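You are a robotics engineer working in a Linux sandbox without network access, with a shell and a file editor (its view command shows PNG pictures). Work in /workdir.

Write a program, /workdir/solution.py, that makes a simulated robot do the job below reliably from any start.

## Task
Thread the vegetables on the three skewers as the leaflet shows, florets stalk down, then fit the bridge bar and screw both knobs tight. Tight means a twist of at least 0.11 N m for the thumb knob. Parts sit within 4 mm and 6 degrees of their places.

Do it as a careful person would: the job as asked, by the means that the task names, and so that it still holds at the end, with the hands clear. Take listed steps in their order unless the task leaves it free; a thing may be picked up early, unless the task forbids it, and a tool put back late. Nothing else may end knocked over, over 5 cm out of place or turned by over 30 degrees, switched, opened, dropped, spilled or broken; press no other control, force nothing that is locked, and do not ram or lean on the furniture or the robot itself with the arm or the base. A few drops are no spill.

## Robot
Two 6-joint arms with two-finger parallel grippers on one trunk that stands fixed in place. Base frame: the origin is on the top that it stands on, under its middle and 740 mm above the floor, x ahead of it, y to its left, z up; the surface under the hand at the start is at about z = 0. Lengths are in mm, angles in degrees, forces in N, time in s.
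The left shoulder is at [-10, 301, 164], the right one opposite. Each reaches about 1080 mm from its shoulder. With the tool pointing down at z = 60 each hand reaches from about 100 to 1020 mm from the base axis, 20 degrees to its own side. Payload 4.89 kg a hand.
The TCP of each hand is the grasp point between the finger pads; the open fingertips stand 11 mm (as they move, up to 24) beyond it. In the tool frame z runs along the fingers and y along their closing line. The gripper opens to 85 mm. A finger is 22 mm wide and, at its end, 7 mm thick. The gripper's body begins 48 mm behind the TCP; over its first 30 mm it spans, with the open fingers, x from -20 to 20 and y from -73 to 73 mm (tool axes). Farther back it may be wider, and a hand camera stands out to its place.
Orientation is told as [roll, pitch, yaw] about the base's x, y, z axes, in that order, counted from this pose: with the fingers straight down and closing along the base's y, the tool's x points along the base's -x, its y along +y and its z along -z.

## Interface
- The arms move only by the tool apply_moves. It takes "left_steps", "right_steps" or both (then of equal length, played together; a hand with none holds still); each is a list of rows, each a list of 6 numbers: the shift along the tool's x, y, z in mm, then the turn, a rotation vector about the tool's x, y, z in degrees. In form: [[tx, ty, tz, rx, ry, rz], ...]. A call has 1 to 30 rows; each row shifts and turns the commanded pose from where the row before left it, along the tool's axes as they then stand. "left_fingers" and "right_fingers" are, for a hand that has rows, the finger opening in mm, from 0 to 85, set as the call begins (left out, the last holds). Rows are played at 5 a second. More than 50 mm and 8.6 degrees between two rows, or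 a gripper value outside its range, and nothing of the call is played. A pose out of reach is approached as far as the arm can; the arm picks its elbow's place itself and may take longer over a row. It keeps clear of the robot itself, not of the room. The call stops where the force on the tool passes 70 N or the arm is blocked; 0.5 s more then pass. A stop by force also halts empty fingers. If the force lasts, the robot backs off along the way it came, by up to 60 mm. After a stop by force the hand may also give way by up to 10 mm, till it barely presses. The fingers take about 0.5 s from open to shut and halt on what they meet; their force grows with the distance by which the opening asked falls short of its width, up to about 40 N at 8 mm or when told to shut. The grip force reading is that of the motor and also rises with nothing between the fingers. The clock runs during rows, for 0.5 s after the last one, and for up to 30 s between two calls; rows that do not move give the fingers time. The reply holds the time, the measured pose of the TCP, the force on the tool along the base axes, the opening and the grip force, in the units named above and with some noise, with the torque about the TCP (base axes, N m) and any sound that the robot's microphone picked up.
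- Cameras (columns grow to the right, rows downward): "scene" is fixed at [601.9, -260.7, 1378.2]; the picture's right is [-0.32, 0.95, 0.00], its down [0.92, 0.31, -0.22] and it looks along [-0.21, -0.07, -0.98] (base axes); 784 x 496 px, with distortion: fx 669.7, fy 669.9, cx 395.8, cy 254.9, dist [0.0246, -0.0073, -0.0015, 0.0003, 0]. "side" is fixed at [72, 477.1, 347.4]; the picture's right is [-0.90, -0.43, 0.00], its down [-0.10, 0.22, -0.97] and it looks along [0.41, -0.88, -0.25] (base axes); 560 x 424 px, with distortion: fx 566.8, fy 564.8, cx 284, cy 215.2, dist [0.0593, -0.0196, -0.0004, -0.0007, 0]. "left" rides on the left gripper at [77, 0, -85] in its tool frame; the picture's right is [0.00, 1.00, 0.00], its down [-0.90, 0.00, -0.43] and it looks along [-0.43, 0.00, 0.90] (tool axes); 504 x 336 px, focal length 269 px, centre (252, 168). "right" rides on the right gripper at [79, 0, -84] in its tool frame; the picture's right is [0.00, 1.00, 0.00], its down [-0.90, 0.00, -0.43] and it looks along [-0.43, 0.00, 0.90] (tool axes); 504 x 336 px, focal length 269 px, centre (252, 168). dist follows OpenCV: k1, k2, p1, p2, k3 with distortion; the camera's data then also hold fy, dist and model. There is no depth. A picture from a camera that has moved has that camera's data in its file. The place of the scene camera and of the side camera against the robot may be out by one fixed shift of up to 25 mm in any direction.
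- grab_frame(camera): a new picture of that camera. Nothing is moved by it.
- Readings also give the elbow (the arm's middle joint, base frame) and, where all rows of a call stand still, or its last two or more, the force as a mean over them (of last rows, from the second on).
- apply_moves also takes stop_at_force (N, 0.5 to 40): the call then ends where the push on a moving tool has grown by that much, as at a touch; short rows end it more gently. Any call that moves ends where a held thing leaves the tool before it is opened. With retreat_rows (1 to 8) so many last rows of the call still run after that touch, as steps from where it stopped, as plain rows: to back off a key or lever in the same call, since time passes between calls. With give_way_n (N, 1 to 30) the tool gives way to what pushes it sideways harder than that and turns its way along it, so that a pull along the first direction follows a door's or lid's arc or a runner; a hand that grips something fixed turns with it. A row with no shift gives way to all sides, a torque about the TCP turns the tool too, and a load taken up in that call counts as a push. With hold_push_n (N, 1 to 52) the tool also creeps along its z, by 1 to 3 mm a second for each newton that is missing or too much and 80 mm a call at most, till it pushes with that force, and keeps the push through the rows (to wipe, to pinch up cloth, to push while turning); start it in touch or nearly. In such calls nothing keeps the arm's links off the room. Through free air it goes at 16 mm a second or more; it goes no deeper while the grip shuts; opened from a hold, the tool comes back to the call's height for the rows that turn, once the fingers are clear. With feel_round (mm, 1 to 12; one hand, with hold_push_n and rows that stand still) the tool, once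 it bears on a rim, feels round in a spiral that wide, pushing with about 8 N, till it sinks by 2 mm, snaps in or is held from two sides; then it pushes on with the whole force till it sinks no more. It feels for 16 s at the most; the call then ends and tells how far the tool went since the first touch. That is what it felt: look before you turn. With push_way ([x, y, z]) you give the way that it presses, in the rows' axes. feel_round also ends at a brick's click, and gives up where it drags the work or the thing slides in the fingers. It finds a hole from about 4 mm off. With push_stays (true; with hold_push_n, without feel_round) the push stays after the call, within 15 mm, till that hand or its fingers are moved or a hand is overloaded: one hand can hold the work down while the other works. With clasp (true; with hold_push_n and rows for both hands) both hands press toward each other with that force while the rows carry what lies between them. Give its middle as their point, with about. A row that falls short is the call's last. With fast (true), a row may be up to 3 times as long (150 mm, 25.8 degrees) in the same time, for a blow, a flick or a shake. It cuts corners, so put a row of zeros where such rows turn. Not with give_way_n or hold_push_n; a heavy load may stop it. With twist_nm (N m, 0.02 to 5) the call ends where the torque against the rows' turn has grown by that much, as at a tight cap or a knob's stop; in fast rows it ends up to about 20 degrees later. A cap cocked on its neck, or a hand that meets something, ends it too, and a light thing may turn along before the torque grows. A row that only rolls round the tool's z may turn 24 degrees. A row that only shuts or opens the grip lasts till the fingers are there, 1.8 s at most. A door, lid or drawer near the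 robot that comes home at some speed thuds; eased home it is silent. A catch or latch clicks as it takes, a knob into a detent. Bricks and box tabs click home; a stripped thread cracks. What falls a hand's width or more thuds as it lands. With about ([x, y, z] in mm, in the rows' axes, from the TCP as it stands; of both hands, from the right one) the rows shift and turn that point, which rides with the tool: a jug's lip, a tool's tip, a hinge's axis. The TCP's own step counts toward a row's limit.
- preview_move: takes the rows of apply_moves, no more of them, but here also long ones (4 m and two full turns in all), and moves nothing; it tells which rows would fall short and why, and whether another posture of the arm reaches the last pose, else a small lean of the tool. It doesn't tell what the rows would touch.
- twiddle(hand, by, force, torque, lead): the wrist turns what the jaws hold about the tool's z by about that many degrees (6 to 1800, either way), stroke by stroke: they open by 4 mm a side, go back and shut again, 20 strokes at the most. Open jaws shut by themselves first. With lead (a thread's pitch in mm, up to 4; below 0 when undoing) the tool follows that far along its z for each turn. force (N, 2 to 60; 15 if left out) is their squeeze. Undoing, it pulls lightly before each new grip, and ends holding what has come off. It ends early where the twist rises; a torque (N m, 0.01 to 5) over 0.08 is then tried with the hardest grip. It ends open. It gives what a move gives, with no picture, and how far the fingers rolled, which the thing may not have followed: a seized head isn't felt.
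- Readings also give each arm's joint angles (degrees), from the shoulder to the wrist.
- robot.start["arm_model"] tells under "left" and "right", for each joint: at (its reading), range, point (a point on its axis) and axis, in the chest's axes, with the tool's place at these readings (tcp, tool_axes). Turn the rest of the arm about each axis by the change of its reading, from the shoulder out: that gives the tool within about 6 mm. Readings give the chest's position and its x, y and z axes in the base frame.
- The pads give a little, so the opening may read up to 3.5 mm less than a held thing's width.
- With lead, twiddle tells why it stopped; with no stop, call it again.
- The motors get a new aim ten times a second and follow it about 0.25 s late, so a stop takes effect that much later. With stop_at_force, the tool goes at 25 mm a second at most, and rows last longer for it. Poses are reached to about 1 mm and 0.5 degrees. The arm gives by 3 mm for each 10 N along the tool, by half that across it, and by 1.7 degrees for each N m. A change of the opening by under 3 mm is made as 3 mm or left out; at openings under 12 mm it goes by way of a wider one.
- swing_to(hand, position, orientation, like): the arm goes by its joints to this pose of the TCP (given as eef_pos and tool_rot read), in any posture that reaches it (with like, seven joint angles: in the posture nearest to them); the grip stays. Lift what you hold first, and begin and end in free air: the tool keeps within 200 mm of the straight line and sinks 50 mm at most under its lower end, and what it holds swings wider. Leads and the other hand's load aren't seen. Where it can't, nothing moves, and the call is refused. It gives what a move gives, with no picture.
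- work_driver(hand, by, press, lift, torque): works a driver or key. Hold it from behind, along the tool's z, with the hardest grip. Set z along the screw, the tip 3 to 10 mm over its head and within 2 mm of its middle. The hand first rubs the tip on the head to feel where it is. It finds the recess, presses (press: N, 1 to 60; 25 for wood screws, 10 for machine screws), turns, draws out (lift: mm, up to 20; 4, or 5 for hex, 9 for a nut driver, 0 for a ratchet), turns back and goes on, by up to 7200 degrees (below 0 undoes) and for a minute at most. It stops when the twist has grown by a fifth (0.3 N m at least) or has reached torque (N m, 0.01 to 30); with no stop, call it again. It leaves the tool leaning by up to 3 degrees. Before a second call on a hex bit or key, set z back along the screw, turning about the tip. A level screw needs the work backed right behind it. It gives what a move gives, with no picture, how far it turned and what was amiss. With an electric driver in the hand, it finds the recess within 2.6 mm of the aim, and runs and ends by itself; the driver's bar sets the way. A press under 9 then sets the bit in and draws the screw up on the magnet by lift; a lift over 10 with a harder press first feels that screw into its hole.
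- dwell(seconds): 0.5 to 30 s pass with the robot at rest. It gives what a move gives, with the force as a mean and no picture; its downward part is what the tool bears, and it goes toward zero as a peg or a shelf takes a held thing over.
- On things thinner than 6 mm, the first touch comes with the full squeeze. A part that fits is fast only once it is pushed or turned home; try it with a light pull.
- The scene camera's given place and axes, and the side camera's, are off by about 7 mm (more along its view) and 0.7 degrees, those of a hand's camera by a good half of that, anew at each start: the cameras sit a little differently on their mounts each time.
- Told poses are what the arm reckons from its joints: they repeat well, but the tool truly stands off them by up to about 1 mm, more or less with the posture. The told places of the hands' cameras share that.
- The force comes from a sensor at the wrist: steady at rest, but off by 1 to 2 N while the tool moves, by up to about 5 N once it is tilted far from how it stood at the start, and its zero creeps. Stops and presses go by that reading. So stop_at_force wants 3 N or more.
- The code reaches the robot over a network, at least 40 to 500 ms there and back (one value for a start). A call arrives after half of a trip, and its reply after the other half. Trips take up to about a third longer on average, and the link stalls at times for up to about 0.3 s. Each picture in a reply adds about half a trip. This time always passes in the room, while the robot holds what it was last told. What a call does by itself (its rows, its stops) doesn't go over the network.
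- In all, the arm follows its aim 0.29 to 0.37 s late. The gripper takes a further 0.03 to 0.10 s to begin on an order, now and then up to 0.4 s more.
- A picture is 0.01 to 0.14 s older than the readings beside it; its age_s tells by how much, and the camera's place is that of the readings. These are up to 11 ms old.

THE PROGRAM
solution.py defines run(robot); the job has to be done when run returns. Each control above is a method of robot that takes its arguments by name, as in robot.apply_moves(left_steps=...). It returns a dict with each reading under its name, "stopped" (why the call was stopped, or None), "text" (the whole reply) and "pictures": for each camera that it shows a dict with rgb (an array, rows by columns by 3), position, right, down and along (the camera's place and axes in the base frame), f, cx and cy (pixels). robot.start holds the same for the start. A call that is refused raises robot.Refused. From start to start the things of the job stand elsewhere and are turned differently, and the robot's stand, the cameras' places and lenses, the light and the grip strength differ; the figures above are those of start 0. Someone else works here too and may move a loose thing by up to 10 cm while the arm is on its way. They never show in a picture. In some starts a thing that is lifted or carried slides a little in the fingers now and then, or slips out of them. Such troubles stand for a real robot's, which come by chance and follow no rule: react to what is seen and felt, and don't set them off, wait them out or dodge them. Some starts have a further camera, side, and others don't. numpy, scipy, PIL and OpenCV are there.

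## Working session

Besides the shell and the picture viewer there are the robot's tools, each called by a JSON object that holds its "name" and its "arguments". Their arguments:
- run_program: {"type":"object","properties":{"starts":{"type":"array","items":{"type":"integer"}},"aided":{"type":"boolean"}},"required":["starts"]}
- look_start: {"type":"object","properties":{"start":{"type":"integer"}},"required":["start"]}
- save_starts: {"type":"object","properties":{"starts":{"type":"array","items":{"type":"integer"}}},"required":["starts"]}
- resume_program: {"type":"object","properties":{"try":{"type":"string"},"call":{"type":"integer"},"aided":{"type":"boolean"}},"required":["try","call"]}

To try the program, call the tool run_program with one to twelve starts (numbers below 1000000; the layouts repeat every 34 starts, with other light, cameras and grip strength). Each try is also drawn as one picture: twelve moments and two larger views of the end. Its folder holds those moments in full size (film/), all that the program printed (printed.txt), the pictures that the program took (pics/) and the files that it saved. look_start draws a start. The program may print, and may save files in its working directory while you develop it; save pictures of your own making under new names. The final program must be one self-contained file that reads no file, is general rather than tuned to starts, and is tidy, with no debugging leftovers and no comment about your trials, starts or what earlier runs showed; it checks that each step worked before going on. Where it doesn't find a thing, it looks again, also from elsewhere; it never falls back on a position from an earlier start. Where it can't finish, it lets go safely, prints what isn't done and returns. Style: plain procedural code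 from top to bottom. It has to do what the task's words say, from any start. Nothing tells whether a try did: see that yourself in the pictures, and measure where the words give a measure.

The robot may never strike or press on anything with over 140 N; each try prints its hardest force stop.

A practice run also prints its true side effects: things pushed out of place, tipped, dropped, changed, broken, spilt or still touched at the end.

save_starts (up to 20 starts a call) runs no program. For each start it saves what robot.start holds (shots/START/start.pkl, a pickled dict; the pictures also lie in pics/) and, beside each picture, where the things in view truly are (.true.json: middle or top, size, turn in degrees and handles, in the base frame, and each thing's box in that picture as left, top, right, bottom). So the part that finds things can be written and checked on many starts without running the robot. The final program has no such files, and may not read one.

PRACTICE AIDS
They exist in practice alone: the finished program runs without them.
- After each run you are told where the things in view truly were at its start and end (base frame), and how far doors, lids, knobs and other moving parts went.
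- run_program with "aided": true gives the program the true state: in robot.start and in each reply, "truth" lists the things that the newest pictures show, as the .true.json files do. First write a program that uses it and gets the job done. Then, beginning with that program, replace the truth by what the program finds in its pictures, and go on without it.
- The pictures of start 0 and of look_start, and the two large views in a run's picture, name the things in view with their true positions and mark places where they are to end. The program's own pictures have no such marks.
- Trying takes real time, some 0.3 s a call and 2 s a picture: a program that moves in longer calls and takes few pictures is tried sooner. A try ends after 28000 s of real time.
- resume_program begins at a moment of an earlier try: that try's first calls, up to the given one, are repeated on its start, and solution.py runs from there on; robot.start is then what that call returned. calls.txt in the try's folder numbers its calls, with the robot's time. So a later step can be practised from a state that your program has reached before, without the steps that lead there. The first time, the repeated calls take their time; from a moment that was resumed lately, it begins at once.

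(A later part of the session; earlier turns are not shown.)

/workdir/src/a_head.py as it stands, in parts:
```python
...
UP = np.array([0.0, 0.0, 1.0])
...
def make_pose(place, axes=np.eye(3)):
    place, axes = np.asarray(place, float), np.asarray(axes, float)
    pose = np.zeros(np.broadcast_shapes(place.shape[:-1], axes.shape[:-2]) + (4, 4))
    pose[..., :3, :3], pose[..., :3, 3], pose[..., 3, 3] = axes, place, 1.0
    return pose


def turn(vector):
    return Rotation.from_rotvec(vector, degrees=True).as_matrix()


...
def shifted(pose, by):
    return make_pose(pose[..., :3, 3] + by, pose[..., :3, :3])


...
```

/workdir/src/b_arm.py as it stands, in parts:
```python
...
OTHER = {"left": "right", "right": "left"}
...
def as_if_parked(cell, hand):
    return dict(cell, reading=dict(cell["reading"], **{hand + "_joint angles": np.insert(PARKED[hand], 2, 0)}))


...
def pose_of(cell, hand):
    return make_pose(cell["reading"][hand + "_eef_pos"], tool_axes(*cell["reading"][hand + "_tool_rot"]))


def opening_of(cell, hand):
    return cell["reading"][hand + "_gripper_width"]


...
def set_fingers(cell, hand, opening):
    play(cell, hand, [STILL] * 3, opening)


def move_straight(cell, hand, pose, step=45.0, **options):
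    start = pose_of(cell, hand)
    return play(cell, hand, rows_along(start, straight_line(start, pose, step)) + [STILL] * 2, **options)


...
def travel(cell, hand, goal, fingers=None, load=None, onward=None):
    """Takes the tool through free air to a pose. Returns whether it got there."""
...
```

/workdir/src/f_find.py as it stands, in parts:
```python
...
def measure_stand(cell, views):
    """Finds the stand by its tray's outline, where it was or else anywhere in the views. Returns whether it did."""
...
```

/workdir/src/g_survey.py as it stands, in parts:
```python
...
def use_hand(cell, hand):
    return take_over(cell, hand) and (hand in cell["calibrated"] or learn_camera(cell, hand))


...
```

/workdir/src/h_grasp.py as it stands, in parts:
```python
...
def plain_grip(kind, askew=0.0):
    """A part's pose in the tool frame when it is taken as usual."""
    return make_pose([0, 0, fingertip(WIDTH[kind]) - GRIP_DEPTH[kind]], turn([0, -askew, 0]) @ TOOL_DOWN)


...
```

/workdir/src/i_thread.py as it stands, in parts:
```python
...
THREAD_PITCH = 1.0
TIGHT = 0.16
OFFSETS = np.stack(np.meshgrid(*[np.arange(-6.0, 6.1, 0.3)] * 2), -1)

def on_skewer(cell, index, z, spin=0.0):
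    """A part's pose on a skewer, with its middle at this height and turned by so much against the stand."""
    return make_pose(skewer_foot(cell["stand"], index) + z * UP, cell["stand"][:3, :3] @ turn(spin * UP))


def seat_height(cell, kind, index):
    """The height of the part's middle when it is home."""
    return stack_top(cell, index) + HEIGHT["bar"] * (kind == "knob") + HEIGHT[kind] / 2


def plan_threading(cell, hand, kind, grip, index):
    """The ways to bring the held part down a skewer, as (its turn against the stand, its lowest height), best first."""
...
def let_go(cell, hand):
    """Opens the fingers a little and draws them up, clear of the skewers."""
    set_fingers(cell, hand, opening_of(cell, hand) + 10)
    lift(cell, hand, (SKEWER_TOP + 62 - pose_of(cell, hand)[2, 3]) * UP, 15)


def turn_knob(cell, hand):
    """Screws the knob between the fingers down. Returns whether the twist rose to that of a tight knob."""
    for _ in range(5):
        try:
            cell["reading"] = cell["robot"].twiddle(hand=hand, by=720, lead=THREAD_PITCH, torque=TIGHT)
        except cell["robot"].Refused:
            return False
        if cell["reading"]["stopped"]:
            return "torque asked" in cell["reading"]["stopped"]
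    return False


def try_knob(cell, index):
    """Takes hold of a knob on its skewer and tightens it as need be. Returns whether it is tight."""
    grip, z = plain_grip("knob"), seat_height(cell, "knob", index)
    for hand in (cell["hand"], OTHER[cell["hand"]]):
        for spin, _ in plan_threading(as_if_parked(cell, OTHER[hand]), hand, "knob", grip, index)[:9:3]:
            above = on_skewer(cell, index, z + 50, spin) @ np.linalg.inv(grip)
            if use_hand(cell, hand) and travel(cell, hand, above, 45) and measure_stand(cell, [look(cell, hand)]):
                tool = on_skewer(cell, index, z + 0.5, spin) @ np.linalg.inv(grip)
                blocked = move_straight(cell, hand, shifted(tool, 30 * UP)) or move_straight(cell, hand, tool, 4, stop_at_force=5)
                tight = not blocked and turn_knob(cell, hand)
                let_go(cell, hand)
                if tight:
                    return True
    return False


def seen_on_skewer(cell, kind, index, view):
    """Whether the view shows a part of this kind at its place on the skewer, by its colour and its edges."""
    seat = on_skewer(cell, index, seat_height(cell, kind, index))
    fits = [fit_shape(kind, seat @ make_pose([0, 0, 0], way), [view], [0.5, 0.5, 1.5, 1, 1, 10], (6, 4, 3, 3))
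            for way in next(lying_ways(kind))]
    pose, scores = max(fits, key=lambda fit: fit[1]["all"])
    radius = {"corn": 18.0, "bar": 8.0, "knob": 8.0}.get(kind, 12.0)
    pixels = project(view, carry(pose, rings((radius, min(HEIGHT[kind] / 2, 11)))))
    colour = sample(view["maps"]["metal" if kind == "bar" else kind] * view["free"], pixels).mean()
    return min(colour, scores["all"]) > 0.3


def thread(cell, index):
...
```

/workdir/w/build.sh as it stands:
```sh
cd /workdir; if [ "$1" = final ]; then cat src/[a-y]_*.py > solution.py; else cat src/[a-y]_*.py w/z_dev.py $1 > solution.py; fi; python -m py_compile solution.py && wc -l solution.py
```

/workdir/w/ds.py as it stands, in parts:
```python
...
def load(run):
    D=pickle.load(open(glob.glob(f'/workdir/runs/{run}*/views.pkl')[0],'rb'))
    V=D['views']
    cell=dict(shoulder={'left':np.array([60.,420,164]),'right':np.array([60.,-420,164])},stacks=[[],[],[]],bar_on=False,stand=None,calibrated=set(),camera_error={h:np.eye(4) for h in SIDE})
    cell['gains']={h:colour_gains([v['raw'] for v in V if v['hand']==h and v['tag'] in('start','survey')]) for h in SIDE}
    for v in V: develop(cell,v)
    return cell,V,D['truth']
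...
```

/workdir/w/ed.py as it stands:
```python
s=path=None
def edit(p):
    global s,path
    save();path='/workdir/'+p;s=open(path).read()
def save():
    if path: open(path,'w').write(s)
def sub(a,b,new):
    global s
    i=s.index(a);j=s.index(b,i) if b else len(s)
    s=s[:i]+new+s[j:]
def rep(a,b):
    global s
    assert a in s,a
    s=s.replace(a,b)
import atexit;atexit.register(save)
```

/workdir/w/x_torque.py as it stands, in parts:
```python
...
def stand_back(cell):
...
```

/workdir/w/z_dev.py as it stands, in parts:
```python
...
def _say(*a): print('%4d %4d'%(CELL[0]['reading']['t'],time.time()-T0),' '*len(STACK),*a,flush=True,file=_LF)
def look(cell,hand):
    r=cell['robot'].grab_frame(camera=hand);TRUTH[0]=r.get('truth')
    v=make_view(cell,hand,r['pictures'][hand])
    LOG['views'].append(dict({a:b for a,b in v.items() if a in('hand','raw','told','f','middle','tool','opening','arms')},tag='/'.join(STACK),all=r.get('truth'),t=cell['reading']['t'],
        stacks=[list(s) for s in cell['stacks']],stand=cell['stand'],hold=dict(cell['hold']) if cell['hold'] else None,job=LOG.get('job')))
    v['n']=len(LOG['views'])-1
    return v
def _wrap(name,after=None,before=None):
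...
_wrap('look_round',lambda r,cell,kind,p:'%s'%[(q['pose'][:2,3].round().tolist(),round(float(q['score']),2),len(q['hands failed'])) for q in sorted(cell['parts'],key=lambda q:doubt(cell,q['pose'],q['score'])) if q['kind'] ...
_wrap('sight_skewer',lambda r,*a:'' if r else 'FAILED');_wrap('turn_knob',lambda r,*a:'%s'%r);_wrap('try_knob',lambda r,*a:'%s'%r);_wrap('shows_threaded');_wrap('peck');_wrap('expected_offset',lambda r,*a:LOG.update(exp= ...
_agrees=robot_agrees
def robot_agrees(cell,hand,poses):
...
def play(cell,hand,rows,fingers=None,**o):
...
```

```bash
cd /workdir; cut -c1-400 runs/022_start2/log.txt; cut -c1-200 runs/022_start12/log.txt | head -30
```

```text
  45   37    measure_stand [0.96][ 358.7 -117.     0. ] tilt 0.0 yaw -89.7 err [-0.3  1.   0. ] true tilt 0 yaw -90.0 v15
  45   37   learn_camera left True [-2.4  1.2  8.1] [-0.24, -0.14, 0.07]
  45   38  survey True wall -549.2461319956319 leaflets [[534.0, -342.0, 81.0], [579.0, 366.0, 522.0]] parts {'corn': 3, 'courgette': 6, 'pepper': 4, 'floret': 6, 'knob': 6, 'bar': 6}
  45   38  === bar on 1
  54   45    measure_part bar [ 467.7 -139.6    5. ] tilt 0.0 yaw -90.0 score 0.99 v[16, 17] err [-0.3  0.4  0. ] true tilt 0 yaw -90.0
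  69   58   take left ok [ 1.   0.  22.1] askew 0.0 w 22.0 37.5N F [-0.3, 0.0, -1.2]
  71   62    slide_seen 0.3 of 26 v20 err [-0.6  1.   0.2] true tilt 0 yaw -90.0
  71   62    measure_stand [0.96][ 358.4 -117.2   -0. ] tilt 0.0 yaw -89.7 err [-0.6  0.8  0. ] true tilt 0 yaw -90.0 v20
  82   75    slide_seen 0.3 of 26 v21 err [-1.1  0.9  0.1] true tilt 0 yaw -89.0
  84   77   enter True spin 0 aim [0. 0.] (-0.2,-0.9)6.5
  86   78   EXTRA ['fit_part'] [('heard', 'thud')]
  88   80    seen_on_skewer False v22 err [-0.6  1.8 86. ] true tilt 0 yaw -90.0
  93   83    measure_stand [0.98][ 358.6 -116.9   -0. ] tilt 0.0 yaw -89.7 err [-0.4  1.1  0. ] true tilt 0 yaw -90.0 v23
  93   83    seen_on_skewer False v22 err [-0.4  2.1 86. ] true tilt 0 yaw -90.0
  93   83    seen_on_skewer True v23 err [-0.4  2.1 86. ] true tilt 0 yaw -90.0
  93   83  === knob on 2
 101   91    measure_part knob [259.7 -74.8   8.5] tilt 0.0 yaw -11.1 score 0.90 v[24, 25] err [-0.3  0.2 -0.5] true tilt 0 yaw 22.0
 115  101   take left ok [ 0.2 -0.  18.7] askew 0.0 w 26.4 33.6N F [0.0, 0.1, -0.4]
 119  106    slide_seen 0.5 of 26 v28 err [-0.6  0.2  0.5] true tilt 0 yaw 124.0
 119  106    measure_stand [0.96][ 358.4 -116.6    0. ] tilt 0.0 yaw -89.8 err [-0.6  1.4  0. ] true tilt 0 yaw -90.0 v28
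 158  147    slide_seen 0.5 of 26 v29 err [-0.3 -0.5  0.9] true tilt 0 yaw 124.0
 158  147   enter True spin 180 aim [ 0.2 -0.3] (0.0,-0.7)2.4 (0.4,1.0)0.4 (0.2,-2.1)2.0 (-0.6,-1.9)2.1 (1.1,-1.2)1.3 (-1.0,-1.0)5.4
 158  191    twiddle 720.0 [357.4, -183.2, 145.2] [-0.04, 0.07, -0.01] None 
 200  249    twiddle 720.0 [357.6, -182.9, 143.6] [0.0, -0.02, 0.0] None 
 252  302    twiddle 720.0 [357.5, -182.9, 143.2] [-0.02, 0.01, 0.0] None 
 302  335    twiddle 216.0 [357.3, -182.8, 143.4] [0.0, 0.03, -0.02] the twist at the wrist rose to the torque asked for 
 335  335   turn_knob True
 338  338    seen_on_skewer True v30 err [0.6 0.4 0.5] true tilt 0 yaw -86.0
 341  340  measure_stand [0.96][ 357.6 -116.6   -0. ] tilt 0.0 yaw -90.2 err [-0.4  0.4  0. ] true tilt 0 yaw -90.0 v31
 354  348  open [0.0, 0.0, 0.0, -0.01, -0.01, 0.0, 0.0, 0.0]
 354  348  t: 354.3
left_eef_pos: [357.2, -182.9, 140.1]
left_tool_rot: [0.0, -0.1, -90.5]
left_wrist_force: [-0.1, 0.0, 0.7]
left_mean force: [-0.07, -0.05, 0.69]
left_torque: [-0.02, -0.03, 0.0]
left_gripper_width: 44.7
left_grip_force: 0.2
left_joint angles: [52.2, 28.0, 0.0, 85.7, 113.7, 90.0, -38.3]
left_elbow: [177.1, 258.0, 539.0]
right_eef_pos: [21.2, -45.8, 647.2]
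right_tool_rot: [0.1, 0.2, 74.9]
right_wrist_force: [0.6, 0.4, -0.5]
right_mean force: [0.46, 0.22, -0.54]
right_torque: [-0.05, 0.08, -0.01]
right_gripper_width: 85.3
right_grip_force: 0.0
right_joint angles: [75.0, 0.1, 0.0, 39.9, 39.8, 89.9, 0.1]
right_elbow: [53.0, -418.1, 589.1]
chest position: [-0.0, -0.0, 164.0]
chest axes: [[1.0, 0.0, 0.0], [0.0, 1.0, 0.0], [0.0, 0.0, 1.0]]
head pan, tilt: [-15.2, 61.2]
 365  360  shut [0.0, 0.0, -0.02, -0.01, -0.01, -0.01, -0.02, -0.01]
 369  368  TQ -94.7 0.17 [0.16, 0.12, -0.04] [-0.4, 0.2, 3.2] 
 374  375  TQ -100.0 0.19 [0.1, 0.08, 0.08] [0.4, 0.0, 0.3] 
 379  383  TQ -104.7 0.19 [0.17, 0.11, 0.06] [0.2, 0.3, 0.4] 
 383  389  TQ -109.5 0.36 [0.38, 0.29, 0.25] [-0.1, 0.2, 0.5] 
 388  396  TQ -114.9 0.3 [0.21, 0.15, 0.16] [-0.4, 0.1, 0.7] 
 393  402  TQ -119.7 0.42 [0.37, 0.32, 0.34] [-0.3, 0.2, 0.8] 
 393  403  [('roast', [358.0, -117.0, 62.0], -90.0), ('thumb', [357.0, -183.0, 120.0], -87.0), ('thumb', [161.0, -144.0, 9.0], -122.0)]
 398  411  TQ -124.7 0.45 [0.3, 0.26, 0.19] [-0.1, -0.4, 0.5] 
 402  417  TQ -129.8 0.35 [0.3, 0.28, 0.24] [0.5, -0.1, 0.4] 
 407  424  TQ -134.8 0.27 [0.21, 0.16, 0.08] [0.1, -0.4, 0.5] 
 412  432  TQ -139.9 0.17 [0.09, -0.04, -0.12] [0.2, 0.0, 1.0] 
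 417  439  TQ -145.1 0.2 [0.11, 0.11, 0.09] [0.2, -0.3, 0.5] 
 421  447  TQ -150.1 0.24 [0.16, 0.11, 0.06] [-0.1, -0.1, 0.3] 
 421  447  [('roast', [358.0, -117.0, 62.0], -90.0), ('thumb', [357.0, -183.0, 120.0], -87.0), ('thumb', [161.0, -144.0, 9.0], -122.0)]
 426  453  TQ -154.7 0.36 [0.32, 0.35, 0.25] [0.0, -0.3, 0.4] 
 431  460  TQ -159.9 0.28 [0.2, 0.2, 0.22] [0.4, -0.1, 0.6] 
 436  467  TQ -164.6 0.44 [0.33, 0.34, 0.37] [0.3, -0.4, 0.4] 
 440  474  TQ -169.6 0.44 [0.31, 0.19, 0.17] [0.0, -0.4, 0.1] 
 445  481  TQ -174.5 0.36 [0.32, 0.26, 0.25] [-0.2, 0.0, 0.7] 
 450  488  TQ -179.7 0.28 [0.28, 0.21, 0.18] [0.1, -0.2, 0.5] 
 450  488  [('roast', [358.0, -117.0, 62.0], -90.0), ('thumb', [357.0, -183.0, 120.0], -87.0), ('thumb', [161.0, -144.0, 9.0], -122.0)]
 455  496  TQ 175.0 0.18 [0.15, 0.03, -0.11] [-0.5, -0.4, 0.6] 
 459  503  TQ 170.2 0.16 [0.15, 0.12, 0.11] [-0.5, -0.3, 0.6] 
 464  511  TQ 165.0 0.26 [0.17, 0.08, 0.02] [-0.1, -0.4, 0.8] 
 469  517  TQ 160.5 0.39 [0.32, 0.28, 0.35] [-0.2, -0.6, 0.6] 
 473  524  TQ 155.3 0.29 [0.23, 0.17, 0.18] [-0.2, -0.6, 0.4] 
 478  531  TQ 150.5 0.35 [0.35, 0.31, 0.27] [-0.1, -0.7, 0.3] 
 478  532  [('roast', [358.0, -117.0, 62.0], -91.0), ('thumb', [357.0, -183.0, 120.0], -87.0), ('thumb', [161.0, -144.0, 9.0], -122.0)]
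 483  539  TQ 145.4 0.41 [0.26, 0.2, 0.13] [0.0, 0.0, 0.6] 
 488  546  TQ 140.1 0.33 [0.23, 0.23, 0.21] [-0.1, -0.1, 0.1] 
 492  553  TQ 135.2 0.26 [0.26, 0.16, 0.14] [-0.2, -0.4, 1.1] 
 497  560  TQ 132.6 0.17 [0.14, 0.13, 0.12] [2.9, -1.5, 0.6] 
 502  567  TQ 132.0 0.01 [-0.02, -0.03, -0.03] [4.3, 3.3, 1.6] 
 506  573  TQ 131.8 -0.1 [-0.1, -0.09, -0.09] [4.0, 3.8, 0.8] 
 506  574  [('roast', [356.0, -119.0, 62.0], -91.0), ('thumb', [354.0, -185.0, 120.0], -87.0), ('thumb', [161.0, -144.0, 9.0], -122.0)]
 510  577  [('roast', [356.0, -119.0, 62.0], -91.0), ('thumb', [354.0, -185.0, 120.0], -88.0), ('thumb', [161.0, -144.0, 9.0], -122.0)]
  54   41    measure_stand [0.96][ 367.2 -138.6   -0. ] tilt 0.0 yaw -90.0 err [-0.8  1.4  0. ] true tilt 0 yaw -90.0 v15
  54   41   learn_camera left True [ 2.9 -6.2  6.9] [-0.1, -0.74, 0.39]
  54   42  survey True wall -537.0 leaflets [[528.0, -351.0, 72.0], [574.0, 366.0, 522.0]] parts {'corn': 3, 'courgette': 3, 'pepper': 4, 'floret': 5, 'knob': 6, 'bar': 6}
  54   42  === bar on 1
  65   50    measure_part bar [ 467.2 -169.5    5. ] tilt 0.0 yaw -100.7 score 0.98 v[16, 17] err [-0.8  1.5 -0. ] true tilt 0 yaw 79.0
  82   65   take left ok [ 0.2 -0.  21.7] askew 0.0 w 22.0 26.8N F [-0.2, -0.2, -1.4]
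  85   69    slide_seen 0.3 of 35 v20 err [-1.   0.6 -0.9] true tilt 0 yaw 90.0
  85   69    measure_stand [0.96][ 367.1 -139.3   -0. ] tilt 0.0 yaw -90.0 err [-0.9  0.7  0. ] true tilt 0 yaw -90.0 v20
  95   81    slide_seen 0.1 of 35 v21 err [-0.9  0.6 -0.5] true tilt 0 yaw 90.0
  97   83   enter True spin 0 aim [0. 0.] (0.5,-0.2)6.5
 101   86    seen_on_skewer False v22 err [-0.9  0.7 86. ] true tilt 0 yaw 90.0
 106   90    measure_stand [0.96][ 367.1 -138.3   -0. ] tilt 0.0 yaw -90.0 err [-0.9  1.7  0. ] true tilt 0 yaw -90.0 v23
 106   90    seen_on_skewer False v22 err [-0.9  1.7 86. ] true tilt 0 yaw 90.0
 106   90    seen_on_skewer False v23 err [-0.9  1.7 86. ] true tilt 0 yaw 90.0
 113   95    measure_stand [0.92][ 366.7 -138.6   -0. ] tilt 0.0 yaw -90.2 err [-1.3  1.4  0. ] true tilt 0 yaw -90.0 v25
 113   96   look_round [([335.0, 12.0], 0.55, 0), ([410.0, 9.0], 0.52, 0), ([257.0, -342.0], 0.58, 0)]
 123  103    measure_part bar [336.7  11.3   0.1] tilt 5.6 yaw 177.6 score 0.28 v[26, 27] err [-31.3 151.3 -20.9] true tilt 0 yaw 90.0
 123  103   examine NOT THERE [335.  12.   5.]
 131  109    measure_stand [0.84, 0.84][ 366.1 -138.3   -0. ] tilt 0.0 yaw -90.5 err [-1.9  1.7  0. ] true tilt 0 yaw -90.0 v29
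 131  109   look_round [([335.0, 12.0], 0.55, 1), ([410.0, 9.0], 0.52, 0), ([257.0, -342.0], 0.58, 0)]
 140  117    measure_part bar [407.2   9.1   1. ] tilt 9.0 yaw -2.3 score 0.27 v[30, 31] err [ 39.2 149.1 -20. ] true tilt 0 yaw 90.0
 140  117   examine NOT THERE [410.   9.   5.]
 148  123    measure_stand [0.89][ 367.1 -138.2   -0. ] tilt 0.0 yaw -90.0 err [-0.9  1.8  0. ] true tilt 0 yaw -90.0 v33
 148  123   look_round [([335.0, 12.0], 0.55, 1), ([410.0, 9.0], 0.52, 1), ([257.0, -342.0], 0.58, 0)]
 158  131    measure_part bar [ 256.1 -354.9    0.9] tilt 10.1 yaw -90.3 score 0.27 v[34, 35] err [-111.9 -214.9  -20.1] true tilt 0 yaw 90.0
 158  131   examine NOT THERE [ 257. -342.    5.]
 166  137    measure_stand [0.74, 0.74][ 365.5 -138.7   -0. ] tilt 0.0 yaw -89.0 err [-2.5  1.3  0. ] true tilt 0 yaw -90.0 v37
 166  137   look_round [([335.0, 12.0], 0.55, 1), ([410.0, 9.0], 0.52, 1), ([257.0, -342.0], 0.58, 1)]
 175  145    measure_part bar [ 327.  -284.3    0.2] tilt 3.5 yaw 179.9 score 0.28 v[38, 39] err [ -41.  -144.3  -20.8] true tilt 0 yaw 90.0
 175  145   examine NOT THERE [ 323. -282.    5.]
```

```bash
cd /workdir; grep -i -h "twiddle\|rolled" runs/0[01]*/printed.txt | cut -c1-260 | head -70; ls runs/0[01]*/printed.txt | while read f; do n=$(grep -c -i "twiddle\|rolled" $f); [ $n -gt 0 ] && echo $f $n; done
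```

```text
[('stopped', 'the grip shut on nothing'), ('t', 494.7), ('fingers rolled', 200.0), ('strokes', 2)]
[('stopped', 'the jaws are shut, and hold nothing'), ('t', 497.4), ('fingers rolled', 0.0), ('strokes', 0)]
[('stopped', 'the jaws are shut, and hold nothing'), ('t', 500.2), ('fingers rolled', 0.0), ('strokes', 0)]
fingers rolled: 0.0
[('heard', 'thud'), ('fingers rolled', 200.0), ('strokes', 2)] ([372.0, -119.0, 35.0], 16.0, 0) ([367.0, -136.0, 62.0], -90.0, 0)
[('heard', 'thud'), ('fingers rolled', 200.0), ('strokes', 2)] ([372.0, -119.0, 35.0], 16.0, 0) ([367.0, -136.0, 62.0], -90.0, 0)
 830    twiddle 720 [367.0, -73.0, 142.3] [-0.3, -0.5, -90.0] 40.8 [0.04, -0.02, 0.0] None [('fingers rolled', 720.0), ('strokes', 6)]
 881    twiddle 720 [367.3, -73.4, 141.4] [-1.3, -0.6, -90.2] 40.8 [0.03, -0.1, -0.01] None [('fingers rolled', 720.0), ('strokes', 6)]
 931    twiddle 720 [366.6, -72.6, 139.2] [-1.2, -0.8, -90.3] 40.4 [0.06, 0.01, 0.0] None [('fingers rolled', 720.0), ('strokes', 6)]
 982    twiddle 720 [366.3, -72.5, 139.3] [-0.9, -0.6, -106.3] 40.4 [0.05, -0.04, 0.01] the twist at the wrist rose to the torque asked for [('fingers rolled', 15.0), ('strokes', 2)]
1104    twiddle 720 [366.1, -204.0, 143.4] [-1.2, -0.2, -89.2] 40.4 [-0.06, -0.12, -0.01] None [('fingers rolled', 720.0), ('strokes', 6)]
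1155    twiddle 720 [365.9, -204.5, 141.1] [-1.5, -0.5, -89.7] 40.0 [0.01, 0.0, 0.01] None [('fingers rolled', 720.0), ('strokes', 6)]
1207    twiddle 720 [365.6, -204.1, 139.3] [-1.7, -0.2, -89.7] 39.3 [0.04, -0.09, -0.02] the twist at the wrist rose to the torque asked for [('fingers rolled', 670.0), ('strokes', 7)]
1642 2118    twiddle 720 [368.0, -473.2, 142.5] [-0.1, -0.9, -76.4] 38.8 [0.11, 0.17, 0.0] None [('head pan, tilt', [-60.0, 53.1]), ('fingers rolled', 720.0), ('strokes', 6)]
1694 2364    twiddle 720 [368.3, -472.6, 141.0] [0.0, -0.5, -76.9] 38.8 [0.2, 0.08, 0.03] None [('head pan, tilt', [-60.0, 53.1]), ('fingers rolled', 720.0), ('strokes', 6)]
1747 2627    twiddle 720 [367.4, -473.2, 139.1] [-0.2, -0.4, -76.8] 38.8 [0.36, 0.03, 0.01] None [('head pan, tilt', [-60.0, 53.1]), ('fingers rolled', 720.0), ('strokes', 6)]
1797 2698    twiddle 720 [367.1, -472.8, 139.0] [0.2, -0.4, 175.2] 38.8 [0.13, 0.07, -0.01] the twist at the wrist rose to the torque asked for [('head pan, tilt', [-60.0, 53.1]), ('fingers rolled', 62.0), ('strokes', 3)]
2454 3158    twiddle 720 [368.5, -470.6, 139.6] [0.1, 0.2, -92.6] 39.2 [0.19, 0.05, 0.03] the twist at the wrist rose to the torque asked for [('head pan, tilt', [-60.0, 53.1]), ('fingers rolled', 0.0), ('strokes', 2)]
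runs/007_start12/printed.txt 4
runs/010_start12/printed.txt 2
runs/014_start12/printed.txt 7
runs/016_start13/printed.txt 5
```

```bash
cd /workdir; cat > w/t1.py <<'EOF'
import pickle
for r in ('021_start2','021_start13','022_start2'):
    D=pickle.load(open('runs/%s/views.pkl'%r,'rb'));print(r)
    for n,v in enumerate(D['views']):
        if v.get('job') and v['job'][0]=='knob':
            print(n,round(v['t']),v['tag'][-30:],[(t['centre'],t['yaw']) for t in v['all'] or [] if t['name'][:4]=='thum' and t['centre'][2]>50])
print(D['views'][-1]['all'])
EOF
python w/t1.py | grep -v "\[\]$" | cut -c1-900
```

```text
021_start2
228 1191 fit_part/sight_skewer [([354.0, -32.0, 162.0], 75.0)]
229 1198 fit_part/enter [([359.0, -51.0, 126.0], 75.0)]
230 1369 fit_part/shows_threaded [([358.0, -51.0, 120.0], 58.0)]
231 1374 fit_part/examine [([358.0, -51.0, 120.0], 58.0)]
232 1378 fit_part/examine [([358.0, -51.0, 120.0], 58.0)]
233 1382 fit_part/take [([358.0, -51.0, 120.0], 58.0)]
234 1390 fit_part/take [([358.0, -51.0, 120.0], 58.0)]
235 1397 fit_part/sight_skewer [([358.0, -51.0, 120.0], 58.0), ([371.0, -164.0, 162.0], 113.0)]
236 1405 fit_part/enter [([358.0, -50.0, 120.0], 58.0), ([359.0, -182.0, 126.0], 113.0)]
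237 1574 fit_part/shows_threaded [([357.0, -50.0, 120.0], 58.0), ([358.0, -182.0, 120.0], 104.0)]
238 1577 try_knob [([357.0, -50.0, 120.0], 58.0), ([358.0, -182.0, 120.0], 104.0)]
239 1600 try_knob [([357.0, -50.0, 120.0], 26.0), ([358.0, -182.0, 120.0], 104.0)]
240 1641  [([357.0, -50.0, 120.0], 27.0), ([358.0, -182.0, 120.0], 92.0)]
241 1657  [([357.0, -50.0, 120.0], 27.0), ([358.0, -182.0, 120.0], 113.0)]
021_start13
122 1138 fit_part/sight_skewer [([354.0, -450.0, 163.0], -98.0)]
123 1170 fit_part/enter [([369.0, -473.0, 126.0], -97.0)]
124 1341 fit_part/shows_threaded [([368.0, -473.0, 120.0], -115.0)]
125 1348 fit_part/examine [([368.0, -473.0, 120.0], -115.0)]
126 1354 fit_part/examine [([368.0, -473.0, 120.0], -115.0)]
127 1359 fit_part/take [([368.0, -473.0, 120.0], -115.0)]
128 1369 fit_part/take [([368.0, -473.0, 120.0], -115.0)]
129 1382 fit_part/sight_skewer [([380.0, -586.0, 164.0], -5.0), ([368.0, -473.0, 120.0], -115.0)]
130 1392 fit_part/enter [([368.0, -604.0, 126.0], -6.0), ([368.0, -472.0, 120.0], -115.0)]
131 1563 fit_part/shows_threaded [([367.0, -604.0, 120.0], -15.0), ([367.0, -472.0, 120.0], -115.0)]
132 1567 try_knob [([367.0, -604.0, 120.0], -15.0), ([367.0, -472.0, 120.0], -115.0)]
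133 1594 try_knob [([367.0, -603.0, 120.0], -15.0), ([368.0, -471.0, 120.0], -152.0)]
134 1642  [([368.0, -604.0, 120.0], -34.0), ([368.0, -472.0, 120.0], -152.0)]
135 1664  [([368.0, -604.0, 120.0], -18.0), ([368.0, -472.0, 120.0], -151.0)]
022_start2
28 119 fit_part/sight_skewer [([340.0, -186.0, 163.0], 124.0)]
29 158 fit_part/enter [([358.0, -183.0, 128.0], 124.0)]
30 339 fit_part/shows_threaded [([358.0, -183.0, 120.0], -86.0)]
31 342  [([358.0, -183.0, 120.0], -86.0)]
32 393  [([357.0, -183.0, 120.0], -87.0)]
33 422  [([357.0, -183.0, 120.0], -87.0)]
34 450  [([357.0, -183.0, 120.0], -87.0)]
35 478  [([357.0, -183.0, 120.0], -87.0)]
36 507  [([354.0, -185.0, 120.0], -87.0)]
37 511  [([354.0, -185.0, 120.0], -88.0)]
[{'name': 'roasting stand', 'centre': [356.0, -119.0, 62.0], 'size': [210.0, 100.0, 124.0], 'yaw': -91.0, 'tilt': 0, 'foot_top_z': [0.0, 124.0]}, {'name': 'corn cob round', 'centre': [460.0, -27.0, 11.0], 'size': [43.0, 41.0, 22.0], 'yaw': 166.0, 'tilt': 0, 'foot_top_z': [0.0, 22.0]}, {'name': 'pepper square', 'centre': [296.0, -327.0, 14.0], 'size': [36.0, 36.0, 12.0], 'yaw': -90.0, 'tilt': 0, 'foot_top_z': [8.0, 20.0]}, {'name': 'courgette round', 'centre': [482.0, 235.0, 10.0], 'size': [40.0, 38.0, 20.0], 'yaw': -28.0, 'tilt': 0, 'foot_top_z': [0.0, 20.0]}, {'name': 'cored floret', 'centre': [532.0, -428.0, 16.0], 'size': [41.0, 39.0, 32.0], 'yaw': -172.0, 'tilt': 0, 'foot_top_z': [0.0, 32.0]}, {'name': 'courgette round', 'centre': [405.0, 91.0, 18.0], 'size': [40.0, 38.0, 20.0], 'yaw': 4.0, 'tilt': 0, 'foot_top_z': [8.0, 28.0]}, {'name': 'cored floret', 'centre': [271.0, -425.0, 24.0
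```

```bash
cd /workdir; grep -n "dwell" runs/022_start2/calls.txt | head -10; sed -n 845,858p runs/021_start2/calls.txt
cat > solution.py <<'EOF'
import numpy as np
STILL=[0.0]*6
def run(robot):
    H='left'
    def yaw():
        r=robot.grab_frame(camera=H)
        return [(t['centre'],t['yaw']) for t in r.get('truth') or [] if t['name'][:4]=='thum' and t['centre'][2]>50]
    def go(rows,f=None,**o):
        if f is not None: o[H+'_fingers']=f
        return robot.apply_moves(**{H+'_steps':rows},**o)
    print(yaw())
    r=robot.twiddle(hand=H,by=-100,force=60,lead=-1);print(r['text'][:60],r['stopped'],r.get('fingers rolled'),r[H+'_tool_rot'],yaw())
    r=go([STILL]*3,40)
    back=-90-r[H+'_tool_rot'][2];back=(back+180)%360-180
    go([[0,0,0,0,0,-(back+60)/10]]*10+[STILL]*2)
    r=go([STILL]*5,0);print(r[H+'_tool_rot'],r[H+'_grip_force'],yaw())
    for k in range(30):
        r=go([[0,0,0,0,0,2.5]]*2+[STILL])
        print(r[H+'_tool_rot'][2],r[H+'_torque'][2],r.get('heard',''),yaw() if k%2 else '')
    go([STILL]*3,40)
EOF
```

```text
130:130 346.8 s dwell
131:131 347.9 s dwell
132:132 348.9 s dwell
133:133 350.0 s dwell
134:134 351.1 s dwell
135:135 352.1 s dwell
136:136 353.2 s dwell
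137:137 354.3 s dwell
139:139 357.4 s dwell
140:140 358.6 s dwell
845 1600.3 s apply_moves
846 1600.4 s grab_frame
847 1601.7 s apply_moves
848 1604.5 s apply_moves
849 1616.5 s twiddle
850 1618.1 s apply_moves
851 1620.0 s apply_moves
852 1621.5 s apply_moves
853 1622.8 s apply_moves
854 1625.6 s apply_moves
855 1627.7 s apply_moves
856 1629.0 s apply_moves
857 1630.3 s apply_moves
858 1631.7 s apply_moves
```

{"name": "resume_program", "arguments": {"try": "022_start2", "call": 131, "aided": true}}

```text
start 2: the program ran to its end; ended at 406 s after 53 calls; force stops 0; side effects: none; picture: runs/023_start2/film.png
truly, at the start (base frame, mm): roasting stand middle [359.0, -118.0, 62.0], turned -90.0 degrees; corn cob round middle [460.0, -27.0, 11.0], turned 166.0 degrees; pepper square middle [296.0, -327.0, 14.0], turned -90.0 degrees; courgette round middle [482.0, 235.0, 10.0], turned -28.0 degrees; cored floret middle [532.0, -428.0, 16.0], turned -172.0 degrees; courgette round middle [405.0, 91.0, 18.0], turned 4.0 degrees; cored floret middle [271.0, -425.0, 24.0], turned -171.0 degrees; corn cob round middle [197.0, 92.0, 11.0], turned 93.0 degrees; pepper square middle [239.0, -226.0, 6.0], turned -94.0 degrees; pepper square middle [464.0, -480.0, 6.0], turned -32.0 degrees; courgette round middle [194.0, -49.0, 10.0], turned 93.0 degrees; cored floret middle [486.0, -250.0, 16.0], turned -162.0 degrees; corn cob round middle [399.0, 188.0, 11.0], turned -36.0 degrees; bridge bar middle [468.0, -140.0, 5.0], turned -90.0 degrees; thumb knob middle [260.0, -75.0, 9.0], turned 22.0 degrees; thumb knob middle [161.0, -144.0, 9.0], turned -122.0 degrees
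truly, at the end (base frame, mm): roasting stand middle [358.0, -117.0, 62.0], turned -90.0 degrees; corn cob round middle [460.0, -27.0, 11.0], turned 166.0 degrees; pepper square middle [296.0, -327.0, 14.0], turned -90.0 degrees; courgette round middle [482.0, 235.0, 10.0], turned -28.0 degrees; cored floret middle [532.0, -428.0, 16.0], turned -172.0 degrees; courgette round middle [405.0, 91.0, 18.0], turned 4.0 degrees; cored floret middle [271.0, -425.0, 24.0], turned -171.0 degrees; corn cob round middle [197.0, 92.0, 11.0], turned 93.0 degrees; pepper square middle [239.0, -226.0, 6.0], turned -94.0 degrees; pepper square middle [464.0, -480.0, 6.0], turned -32.0 degrees; courgette round middle [194.0, -49.0, 10.0], turned 93.0 degrees; cored floret middle [486.0, -250.0, 16.0], turned -162.0 degrees; corn cob round middle [399.0, 188.0, 11.0], turned -36.0 degrees; bridge bar middle [357.0, -118.0, 21.0], turned -90.0 degrees; thumb knob middle [357.0, -183.0, 120.0], turned -87.0 degrees; thumb knob middle [161.0, -144.0, 9.0], turned -122.0 degrees
[([358.0, -183.0, 120.0], -86.0)]
t: 356.1
left_eef_pos: [357.4, -182.8, 140.4]
left_tool_rot: None -100.0 [0.0, -0.2, 9.5] [([358.0, -183.0, 121.0], 14.0)]
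[0.0, -0.1, -29.9] 37.8 [([357.0, -183.0, 121.0], 14.0)]
-34.7 0.01  
-39.7 0.01  [([357.0, -183.0, 121.0], 4.0)]
-44.6 0.03  
-49.9 0.01  [([357.0, -183.0, 121.0], -6.0)]
-54.7 0.0  
-59.6 0.0  [([357.0, -183.0, 121.0], -16.0)]
-64.9 0.01  
-69.8 0.01  [([357.0, -183.0, 121.0], -26.0)]
-74.6 0.02  
-79.9 0.02  [([357.0, -183.0, 121.0], -36.0)]
-84.8 0.0  
-89.6 0.01  [([357.0, -183.0, 120.0], -46.0)]
-94.8 0.02  
-99.6 0.01  [([357.0, -183.0, 120.0], -56.0)]
-104.9 0.04  
-109.8 0.06  [([357.0, -183.0, 120.0], -66.0)]
-114.7 0.1  
-119.5 0.12  [([357.0, -183.0, 120.0], -75.0)]
-124.5 0.12  
-129.5 0.14  [([357.0, -183.0, 120.0], -85.0)]
-134.3 0.3  
-139.5 0.17  [([357.0, -183.0, 120.0], -87.0)]
-144.7 0.21  
-149.1 0.28  [([357.0, -183.0, 120.0], -87.0)]
-154.1 0.42  
-159.3 0.3  [([357.0, -183.0, 120.0], -87.0)]
-164.0 0.43  
-169.0 0.43  [([357.0, -183.0, 120.0], -87.0)]
-174.4 0.38  
-179.2 0.28  [([357.0, -183.0, 120.0], -87.0)]
```

```bash
cd /workdir; grep -n twiddle runs/021_start13/calls.txt | tail -2
cat > solution.py <<'EOF'
import numpy as np
from scipy.spatial.transform import Rotation as R
STILL=[0.0]*6
def run(robot):
    H='right';S=[robot.start]
    def yaw():
        r=robot.grab_frame(camera=H)
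        return [(t['centre'],t['yaw']) for t in r.get('truth') or [] if t['name'][:4] in('thum','roas')]
    def go(rows,f=None,**o):
        if f is not None: o[H+'_fingers']=f
        S[0]=robot.apply_moves(**{H+'_steps':rows},**o);return S[0]
    def to(p,y):
        r=S[0];A=R.from_euler('xyz',r[H+'_tool_rot'],degrees=True).as_matrix()@np.diag([-1,1,-1.]);B=R.from_euler('z',y,degrees=True).as_matrix()@np.diag([-1,1,-1.])
        d=A.T@(np.array(p)-r[H+'_eef_pos']);w=R.from_matrix(A.T@B).as_rotvec(degrees=True)
        n=int(np.linalg.norm(d)/15)+1;m=int(np.linalg.norm(w)/8)+1
        go([list(d/n)+[0,0,0]]*n+[[0,0,0]+list(w/m)]*m+[STILL]*2)
    def sweep(p,sign,n):
        go([STILL]*3,40);to(p,-90+sign*30);r=go([STILL]*5,0);o=[]
        for k in range(n):
            r=go([[0,0,0,0,0,2.5*sign]]*2+[STILL]);o.append(r[H+'_torque'][2])
            if r.get('heard'): print(r['heard'])
            if k%3==2: print('  ',sign,r[H+'_tool_rot'][2],o,[y for c,y in yaw()]);o=[]
        go([STILL]*3,40)
    p=np.array(S[0][H+'_eef_pos']);print(p,yaw())
    for sign,n in((1,12),(-1,12),(-1,12),(1,12),(1,12),(1,6)): sweep(p,sign,n)
    to(p+[0,0,45],-90);p=p+[0.5,132,0];to(p+[0,0,45],-90);print(yaw())
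    for sign,n in((1,12),(-1,12),(-1,12),(1,12),(1,12),(1,6)): sweep(p,sign,n)
    to(p+[0,0,45],-90)
EOF
```

```text
618:618 1586.9 s twiddle
626:626 1612.3 s twiddle
```

{"name": "resume_program", "arguments": {"try": "021_start13", "call": 626, "aided": true}}

```text
start 13: the program ran to its end; ended at 1986 s after 229 calls; force stops 0; side effects: none; picture: runs/024_start13/film.png
truly, at the start (base frame, mm): roasting stand middle [368.0, -540.0, 62.0], turned -90.0 degrees; corn cob round middle [184.0, -210.0, 17.0], turned 146.0 degrees; pepper square middle [147.0, -608.0, 6.0], turned 156.0 degrees; courgette round middle [223.0, -358.0, 18.0], turned -135.0 degrees; cored floret middle [389.0, -762.0, 24.0], turned -84.0 degrees; courgette round middle [218.0, -290.0, 18.0], turned -122.0 degrees; cored floret middle [100.0, -779.0, 16.0], turned -80.0 degrees; corn cob round middle [527.0, -260.0, 11.0], turned 2.0 degrees; pepper square middle [269.0, -567.0, 6.0], turned 19.0 degrees; pepper square middle [222.0, -662.0, 6.0], turned 12.0 degrees; courgette round middle [469.0, -413.0, 10.0], turned -66.0 degrees; cored floret middle [489.0, -810.0, 24.0], turned 147.0 degrees; corn cob round middle [327.0, -379.0, 16.0], turned -176.0 degrees; bridge bar middle [468.0, -565.0, 5.0], turned -87.0 degrees; thumb knob middle [231.0, -488.0, 9.0], turned -54.0 degrees; thumb knob middle [210.0, -789.0, 9.0], turned 179.0 degrees
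truly, at the end (base frame, mm): roasting stand middle [369.0, -536.0, 62.0], turned -90.0 degrees; corn cob round middle [368.0, -602.0, 91.0], turned 62.0 degrees; pepper square middle [369.0, -469.0, 44.0], turned -91.0 degrees; courgette round middle [368.0, -602.0, 38.0], turned -25.0 degrees; cored floret middle [368.0, -535.0, 52.0], turned 9.0 degrees; courgette round middle [368.0, -470.0, 60.0], turned -178.0 degrees; cored floret middle [368.0, -470.0, 86.0], turned -166.0 degrees; corn cob round middle [369.0, -537.0, 79.0], turned 104.0 degrees; pepper square middle [369.0, -603.0, 22.0], turned 91.0 degrees; pepper square middle [369.0, -537.0, 96.0], turned 0.0 degrees; courgette round middle [369.0, -536.0, 26.0], turned -139.0 degrees; cored floret middle [369.0, -601.0, 64.0], turned -80.0 degrees; corn cob round middle [369.0, -470.0, 27.0], turned 62.0 degrees; bridge bar middle [369.0, -535.0, 107.0], turned -90.0 degrees; thumb knob middle [368.0, -602.0, 120.0], turned -38.0 degrees; thumb knob middle [369.0, -470.0, 120.0], turned 171.0 degrees
1.0, 120.0], -151.0)]
   1 -74.3 [0.21, 0.35, 0.44] [-90.0, -36.0, -151.0]
   1 -89.5 [0.36, 0.29, 0.21] [-90.0, -37.0, -151.0]
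   1 -104.0 [0.19, 0.25, 0.42] [-90.0, -37.0, -151.0]
   1 -119.4 [0.31, 0.39, 0.42] [-90.0, -38.0, -152.0]
   -1 -105.6 [-0.21, -0.2, -0.39] [-90.0, -36.0, -152.0]
   -1 -90.3 [-0.26, -0.29, -0.21] [-90.0, -22.0, -151.0]
   -1 -74.8 [-0.18, -0.16, 0.03] [-90.0, -6.0, -151.0]
   -1 -60.1 [-0.08, -0.07, -0.02] [-90.0, 8.0, -151.0]
   -1 -105.5 [-0.02, -0.06, -0.03] [-90.0, 22.0, -151.0]
   -1 -90.2 [-0.01, 0.02, -0.01] [-90.0, 37.0, -151.0]
   -1 -75.4 [-0.02, 0.01, 0.02] [-90.0, 51.0, -151.0]
   -1 -60.5 [0.0, -0.02, -0.02] [-90.0, 65.0, -151.0]
   1 -75.0 [0.0, 0.03, 0.01] [-89.0, 47.0, -151.0]
   1 -89.7 [0.03, 0.02, 0.02] [-89.0, 32.0, -151.0]
   1 -104.8 [0.01, 0.05, 0.05] [-89.0, 17.0, -151.0]
   1 -119.8 [0.06, 0.08, 0.09] [-90.0, 2.0, -151.0]
   1 -74.7 [0.12, 0.07, 0.13] [-90.0, -12.0, -151.0]
   1 -89.4 [0.18, 0.2, 0.17] [-90.0, -26.0, -151.0]
   1 -104.3 [0.33, 0.35, 0.33] [-90.0, -36.0, -151.0]
   1 -119.4 [0.38, 0.33, 0.41] [-90.0, -38.0, -152.0]
   1 -74.2 [0.32, 0.38, 0.48] [-90.0, -38.0, -151.0]
   1 -89.4 [0.28, 0.18, 0.17] [-90.0, -39.0, -151.0]
[([369.0, -537.0, 62.0], -90.0), ([368.0, -603.0, 120.0], -39.0), ([369.0, -471.0, 120.0], -151.0)]
   1 -74.5 [0.1, 0.19, 0.14] [-90.0, -39.0, -152.0]
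   1 -89.8 [0.27, 0.05, -0.03] [-90.0, -39.0, -162.0]
   1 -104.2 [0.15, 0.33, 0.15] [-90.0, -39.0, -173.0]
   1 -119.4 [0.03, 0.16, 0.34] [-90.0, -38.0, 177.0]
   -1 -105.1 [-0.02, -0.07, 0.02] [-90.0, -38.0, -168.0]
   -1 -90.0 [0.03, 0.0, -0.09] [-90.0, -38.0, -153.0]
   -1 -74.8 [-0.09, -0.01, -0.06] [-90.0, -38.0, -138.0]
   -1 -60.1 [-0.08, -0.02, -0.04] [-90.0, -38.0, -124.0]
   -1 -104.8 [-0.01, -0.02, 0.02] [-90.0, -38.0, -109.0]
   -1 -89.8 [0.04, -0.02, 0.03] [-90.0, -38.0, -94.0]
   -1 -75.0 [-0.02, 0.03, 0.01] [-90.0, -38.0, -80.0]
   -1 -60.1 [0.0, -0.02, -0.02] [-90.0, -38.0, -65.0]
   1 -74.8 [0.03, -0.01, -0.02] [-90.0, -39.0, -80.0]
   1 -89.7 [-0.01, -0.01, -0.01] [-90.0, -39.0, -95.0]
   1 -104.8 [0.02, 0.05, 0.04] [-90.0, -39.0, -110.0]
   1 -119.9 [0.01, 0.03, 0.03] [-90.0, -39.0, -126.0]
   1 -74.6 [0.25, 0.21, 0.29] [-90.0, -39.0, -132.0]
   1 -89.8 [0.07, 0.05, -0.02] [-90.0, -39.0, -147.0]
   1 -104.9 [0.06, 0.09, 0.11] [-90.0, -39.0, -163.0]
   1 -119.8 [0.02, 0.08, 0.08] [-90.0, -39.0, -178.0]
   1 -74.6 [0.47, 0.37, 0.33] [-90.0, -39.0, -178.0]
   1 -89.8 [0.43, 0.1, 0.05] [-90.0, -38.0, 171.0]
```

```bash
cd /workdir; cp -r src w/src_v4; cat > w/e1.py <<'EOF'
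from ed import *
edit('src/i_thread.py')
rep('''TIGHT = 0.16
''','''TIGHT = 0.11
STROKE = 90
''')
sub('def turn_knob','def seen_on_skewer','''def turn_knob(cell, hand):
    """Screws the knob between the fingers down till its twist first rises."""
    for _ in range(5):
        try:
            cell["reading"] = cell["robot"].twiddle(hand=hand, by=720, lead=THREAD_PITCH, torque=1.5 * TIGHT)
        except cell["robot"].Refused:
            return
        if cell["reading"]["stopped"]:
            return


def wring(cell, hand, tool):
    """Turns the knob on by one stroke from this tool pose, with the hardest grip. Returns the twists and openings on the way."""
    move_straight(cell, hand, tool)
    idle, felt = cell["reading"][hand + "_torque"][2], []
    play(cell, hand, [STILL] * 5, 0)
    for _ in range(STROKE // 9):
        play(cell, hand, [[0, 0, 0, 0, 0, 9], STILL])
        felt.append((cell["reading"][hand + "_torque"][2] - idle, opening_of(cell, hand)))
    set_fingers(cell, hand, 42)
    return np.transpose(felt)


def tighten(cell, hand, tool):
    """A knob's twist also rises for a moment where it rubs on the bar. So it counts as tight only once it has borne
    the twist through two whole strokes and has stood still, with the fingers riding over its corners."""
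    turn_knob(cell, hand)
    tool = make_pose(np.r_[pose_of(cell, hand)[:2, 3], tool[2, 3]], turn(STROKE / 2 * UP) @ tool[:3, :3])
    firm = 0
    for _ in range(12):
        twists, openings = wring(cell, hand, tool)
        firm = firm + 1 if np.percentile(twists, 20) > TIGHT and np.ptp(openings) > 0.8 else 0
        if firm == 2:
            return True
    return False


def try_knob(cell, index):
    """Takes hold of a knob on its skewer and tightens it. Returns whether it is tight."""
    grip, z = plain_grip("knob"), seat_height(cell, "knob", index)
    for hand in (cell["hand"], OTHER[cell["hand"]]):
        spins = [spin for spin, _ in plan_threading(as_if_parked(cell, OTHER[hand]), hand, "knob", grip, index)]
        spins = [spin for spin in spins if all((spin + more) % 360 in spins for more in range(-STROKE // 2, STROKE // 2 + 1, 15))]
        for spin in spins[:9:3]:
            above = on_skewer(cell, index, z + 50, spin) @ np.linalg.inv(grip)
            if use_hand(cell, hand) and travel(cell, hand, above, 45) and measure_stand(cell, [look(cell, hand)]):
                tool = on_skewer(cell, index, z + 0.5, spin) @ np.linalg.inv(grip)
                blocked = move_straight(cell, hand, shifted(tool, 30 * UP)) or move_straight(cell, hand, tool, 4, stop_at_force=5)
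                tight = not blocked and tighten(cell, hand, tool)
                let_go(cell, hand)
                if tight:
                    return True
    return False


''')
edit('w/z_dev.py')
rep("_wrap('turn_knob',lambda r,*a:'%s'%r);","")
rep("_agrees=robot_agrees","""def _yaws(cell,h):
    if not TRUTH[0]: return ''
    T=cell['robot'].grab_frame(camera=h).get('truth') or []
    return [(t['centre'][:2] if t['name'][0]=='r' else '',t['yaw']) for t in T if t['name'][:4] in('thum','roas')]
_wrap('wring',lambda r,cell,h,t:'%s %s %s'%(r[0].round(2).tolist(),r[1].round(1).tolist(),_yaws(cell,h)))
_agrees=robot_agrees""")
EOF
cd w; python e1.py; cd ..
cat > w/x_resume.py <<'EOF'


def run(robot):
    cell=CELL[0]=pickle.load(open('/workdir/runs/021_start13/views.pkl','rb'))['cell']
    cell.update(robot=robot,reading=robot.start)
    def f(_f=robot.twiddle,**k):
        r=_f(**k);h=k['hand'];_say('twiddle',r.get('fingers rolled'),r[h+'_eef_pos'],r[h+'_tool_rot'],r[h+'_torque'],r['stopped'],r.get('heard',''));return r
    robot.twiddle=f
    let_go(cell,'right')
    print([try_knob(cell,i) for i in (0,2)])
    stand_back(cell)
EOF
sh w/build.sh w/x_resume.py
```

```text
1721 solution.py
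```

{"name": "resume_program", "arguments": {"try": "021_start13", "call": 626, "aided": true}}

```text
start 13: the program ran to its end; ended at 1892 s after 147 calls; force stops 0; side effects: none; picture: runs/025_start13/film.png
truly, at the start (base frame, mm): roasting stand middle [368.0, -540.0, 62.0], turned -90.0 degrees; corn cob round middle [184.0, -210.0, 17.0], turned 146.0 degrees; pepper square middle [147.0, -608.0, 6.0], turned 156.0 degrees; courgette round middle [223.0, -358.0, 18.0], turned -135.0 degrees; cored floret middle [389.0, -762.0, 24.0], turned -84.0 degrees; courgette round middle [218.0, -290.0, 18.0], turned -122.0 degrees; cored floret middle [100.0, -779.0, 16.0], turned -80.0 degrees; corn cob round middle [527.0, -260.0, 11.0], turned 2.0 degrees; pepper square middle [269.0, -567.0, 6.0], turned 19.0 degrees; pepper square middle [222.0, -662.0, 6.0], turned 12.0 degrees; courgette round middle [469.0, -413.0, 10.0], turned -66.0 degrees; cored floret middle [489.0, -810.0, 24.0], turned 147.0 degrees; corn cob round middle [327.0, -379.0, 16.0], turned -176.0 degrees; bridge bar middle [468.0, -565.0, 5.0], turned -87.0 degrees; thumb knob middle [231.0, -488.0, 9.0], turned -54.0 degrees; thumb knob middle [210.0, -789.0, 9.0], turned 179.0 degrees
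truly, at the end (base frame, mm): roasting stand middle [370.0, -532.0, 62.0], turned -91.0 degrees; corn cob round middle [368.0, -599.0, 91.0], turned 61.0 degrees; pepper square middle [372.0, -466.0, 44.0], turned -92.0 degrees; courgette round middle [368.0, -599.0, 38.0], turned -26.0 degrees; cored floret middle [369.0, -532.0, 52.0], turned 8.0 degrees; courgette round middle [370.0, -466.0, 60.0], turned -179.0 degrees; cored floret middle [371.0, -467.0, 86.0], turned -168.0 degrees; corn cob round middle [370.0, -533.0, 79.0], turned 103.0 degrees; pepper square middle [368.0, -599.0, 22.0], turned 90.0 degrees; pepper square middle [370.0, -533.0, 96.0], turned -1.0 degrees; courgette round middle [370.0, -532.0, 26.0], turned -140.0 degrees; cored floret middle [369.0, -598.0, 64.0], turned -81.0 degrees; corn cob round middle [372.0, -467.0, 27.0], turned 61.0 degrees; bridge bar middle [370.0, -532.0, 107.0], turned -91.0 degrees; thumb knob middle [368.0, -598.0, 120.0], turned -43.0 degrees; thumb knob middle [371.0, -466.0, 120.0], turned 124.0 degrees
[True, True]
```

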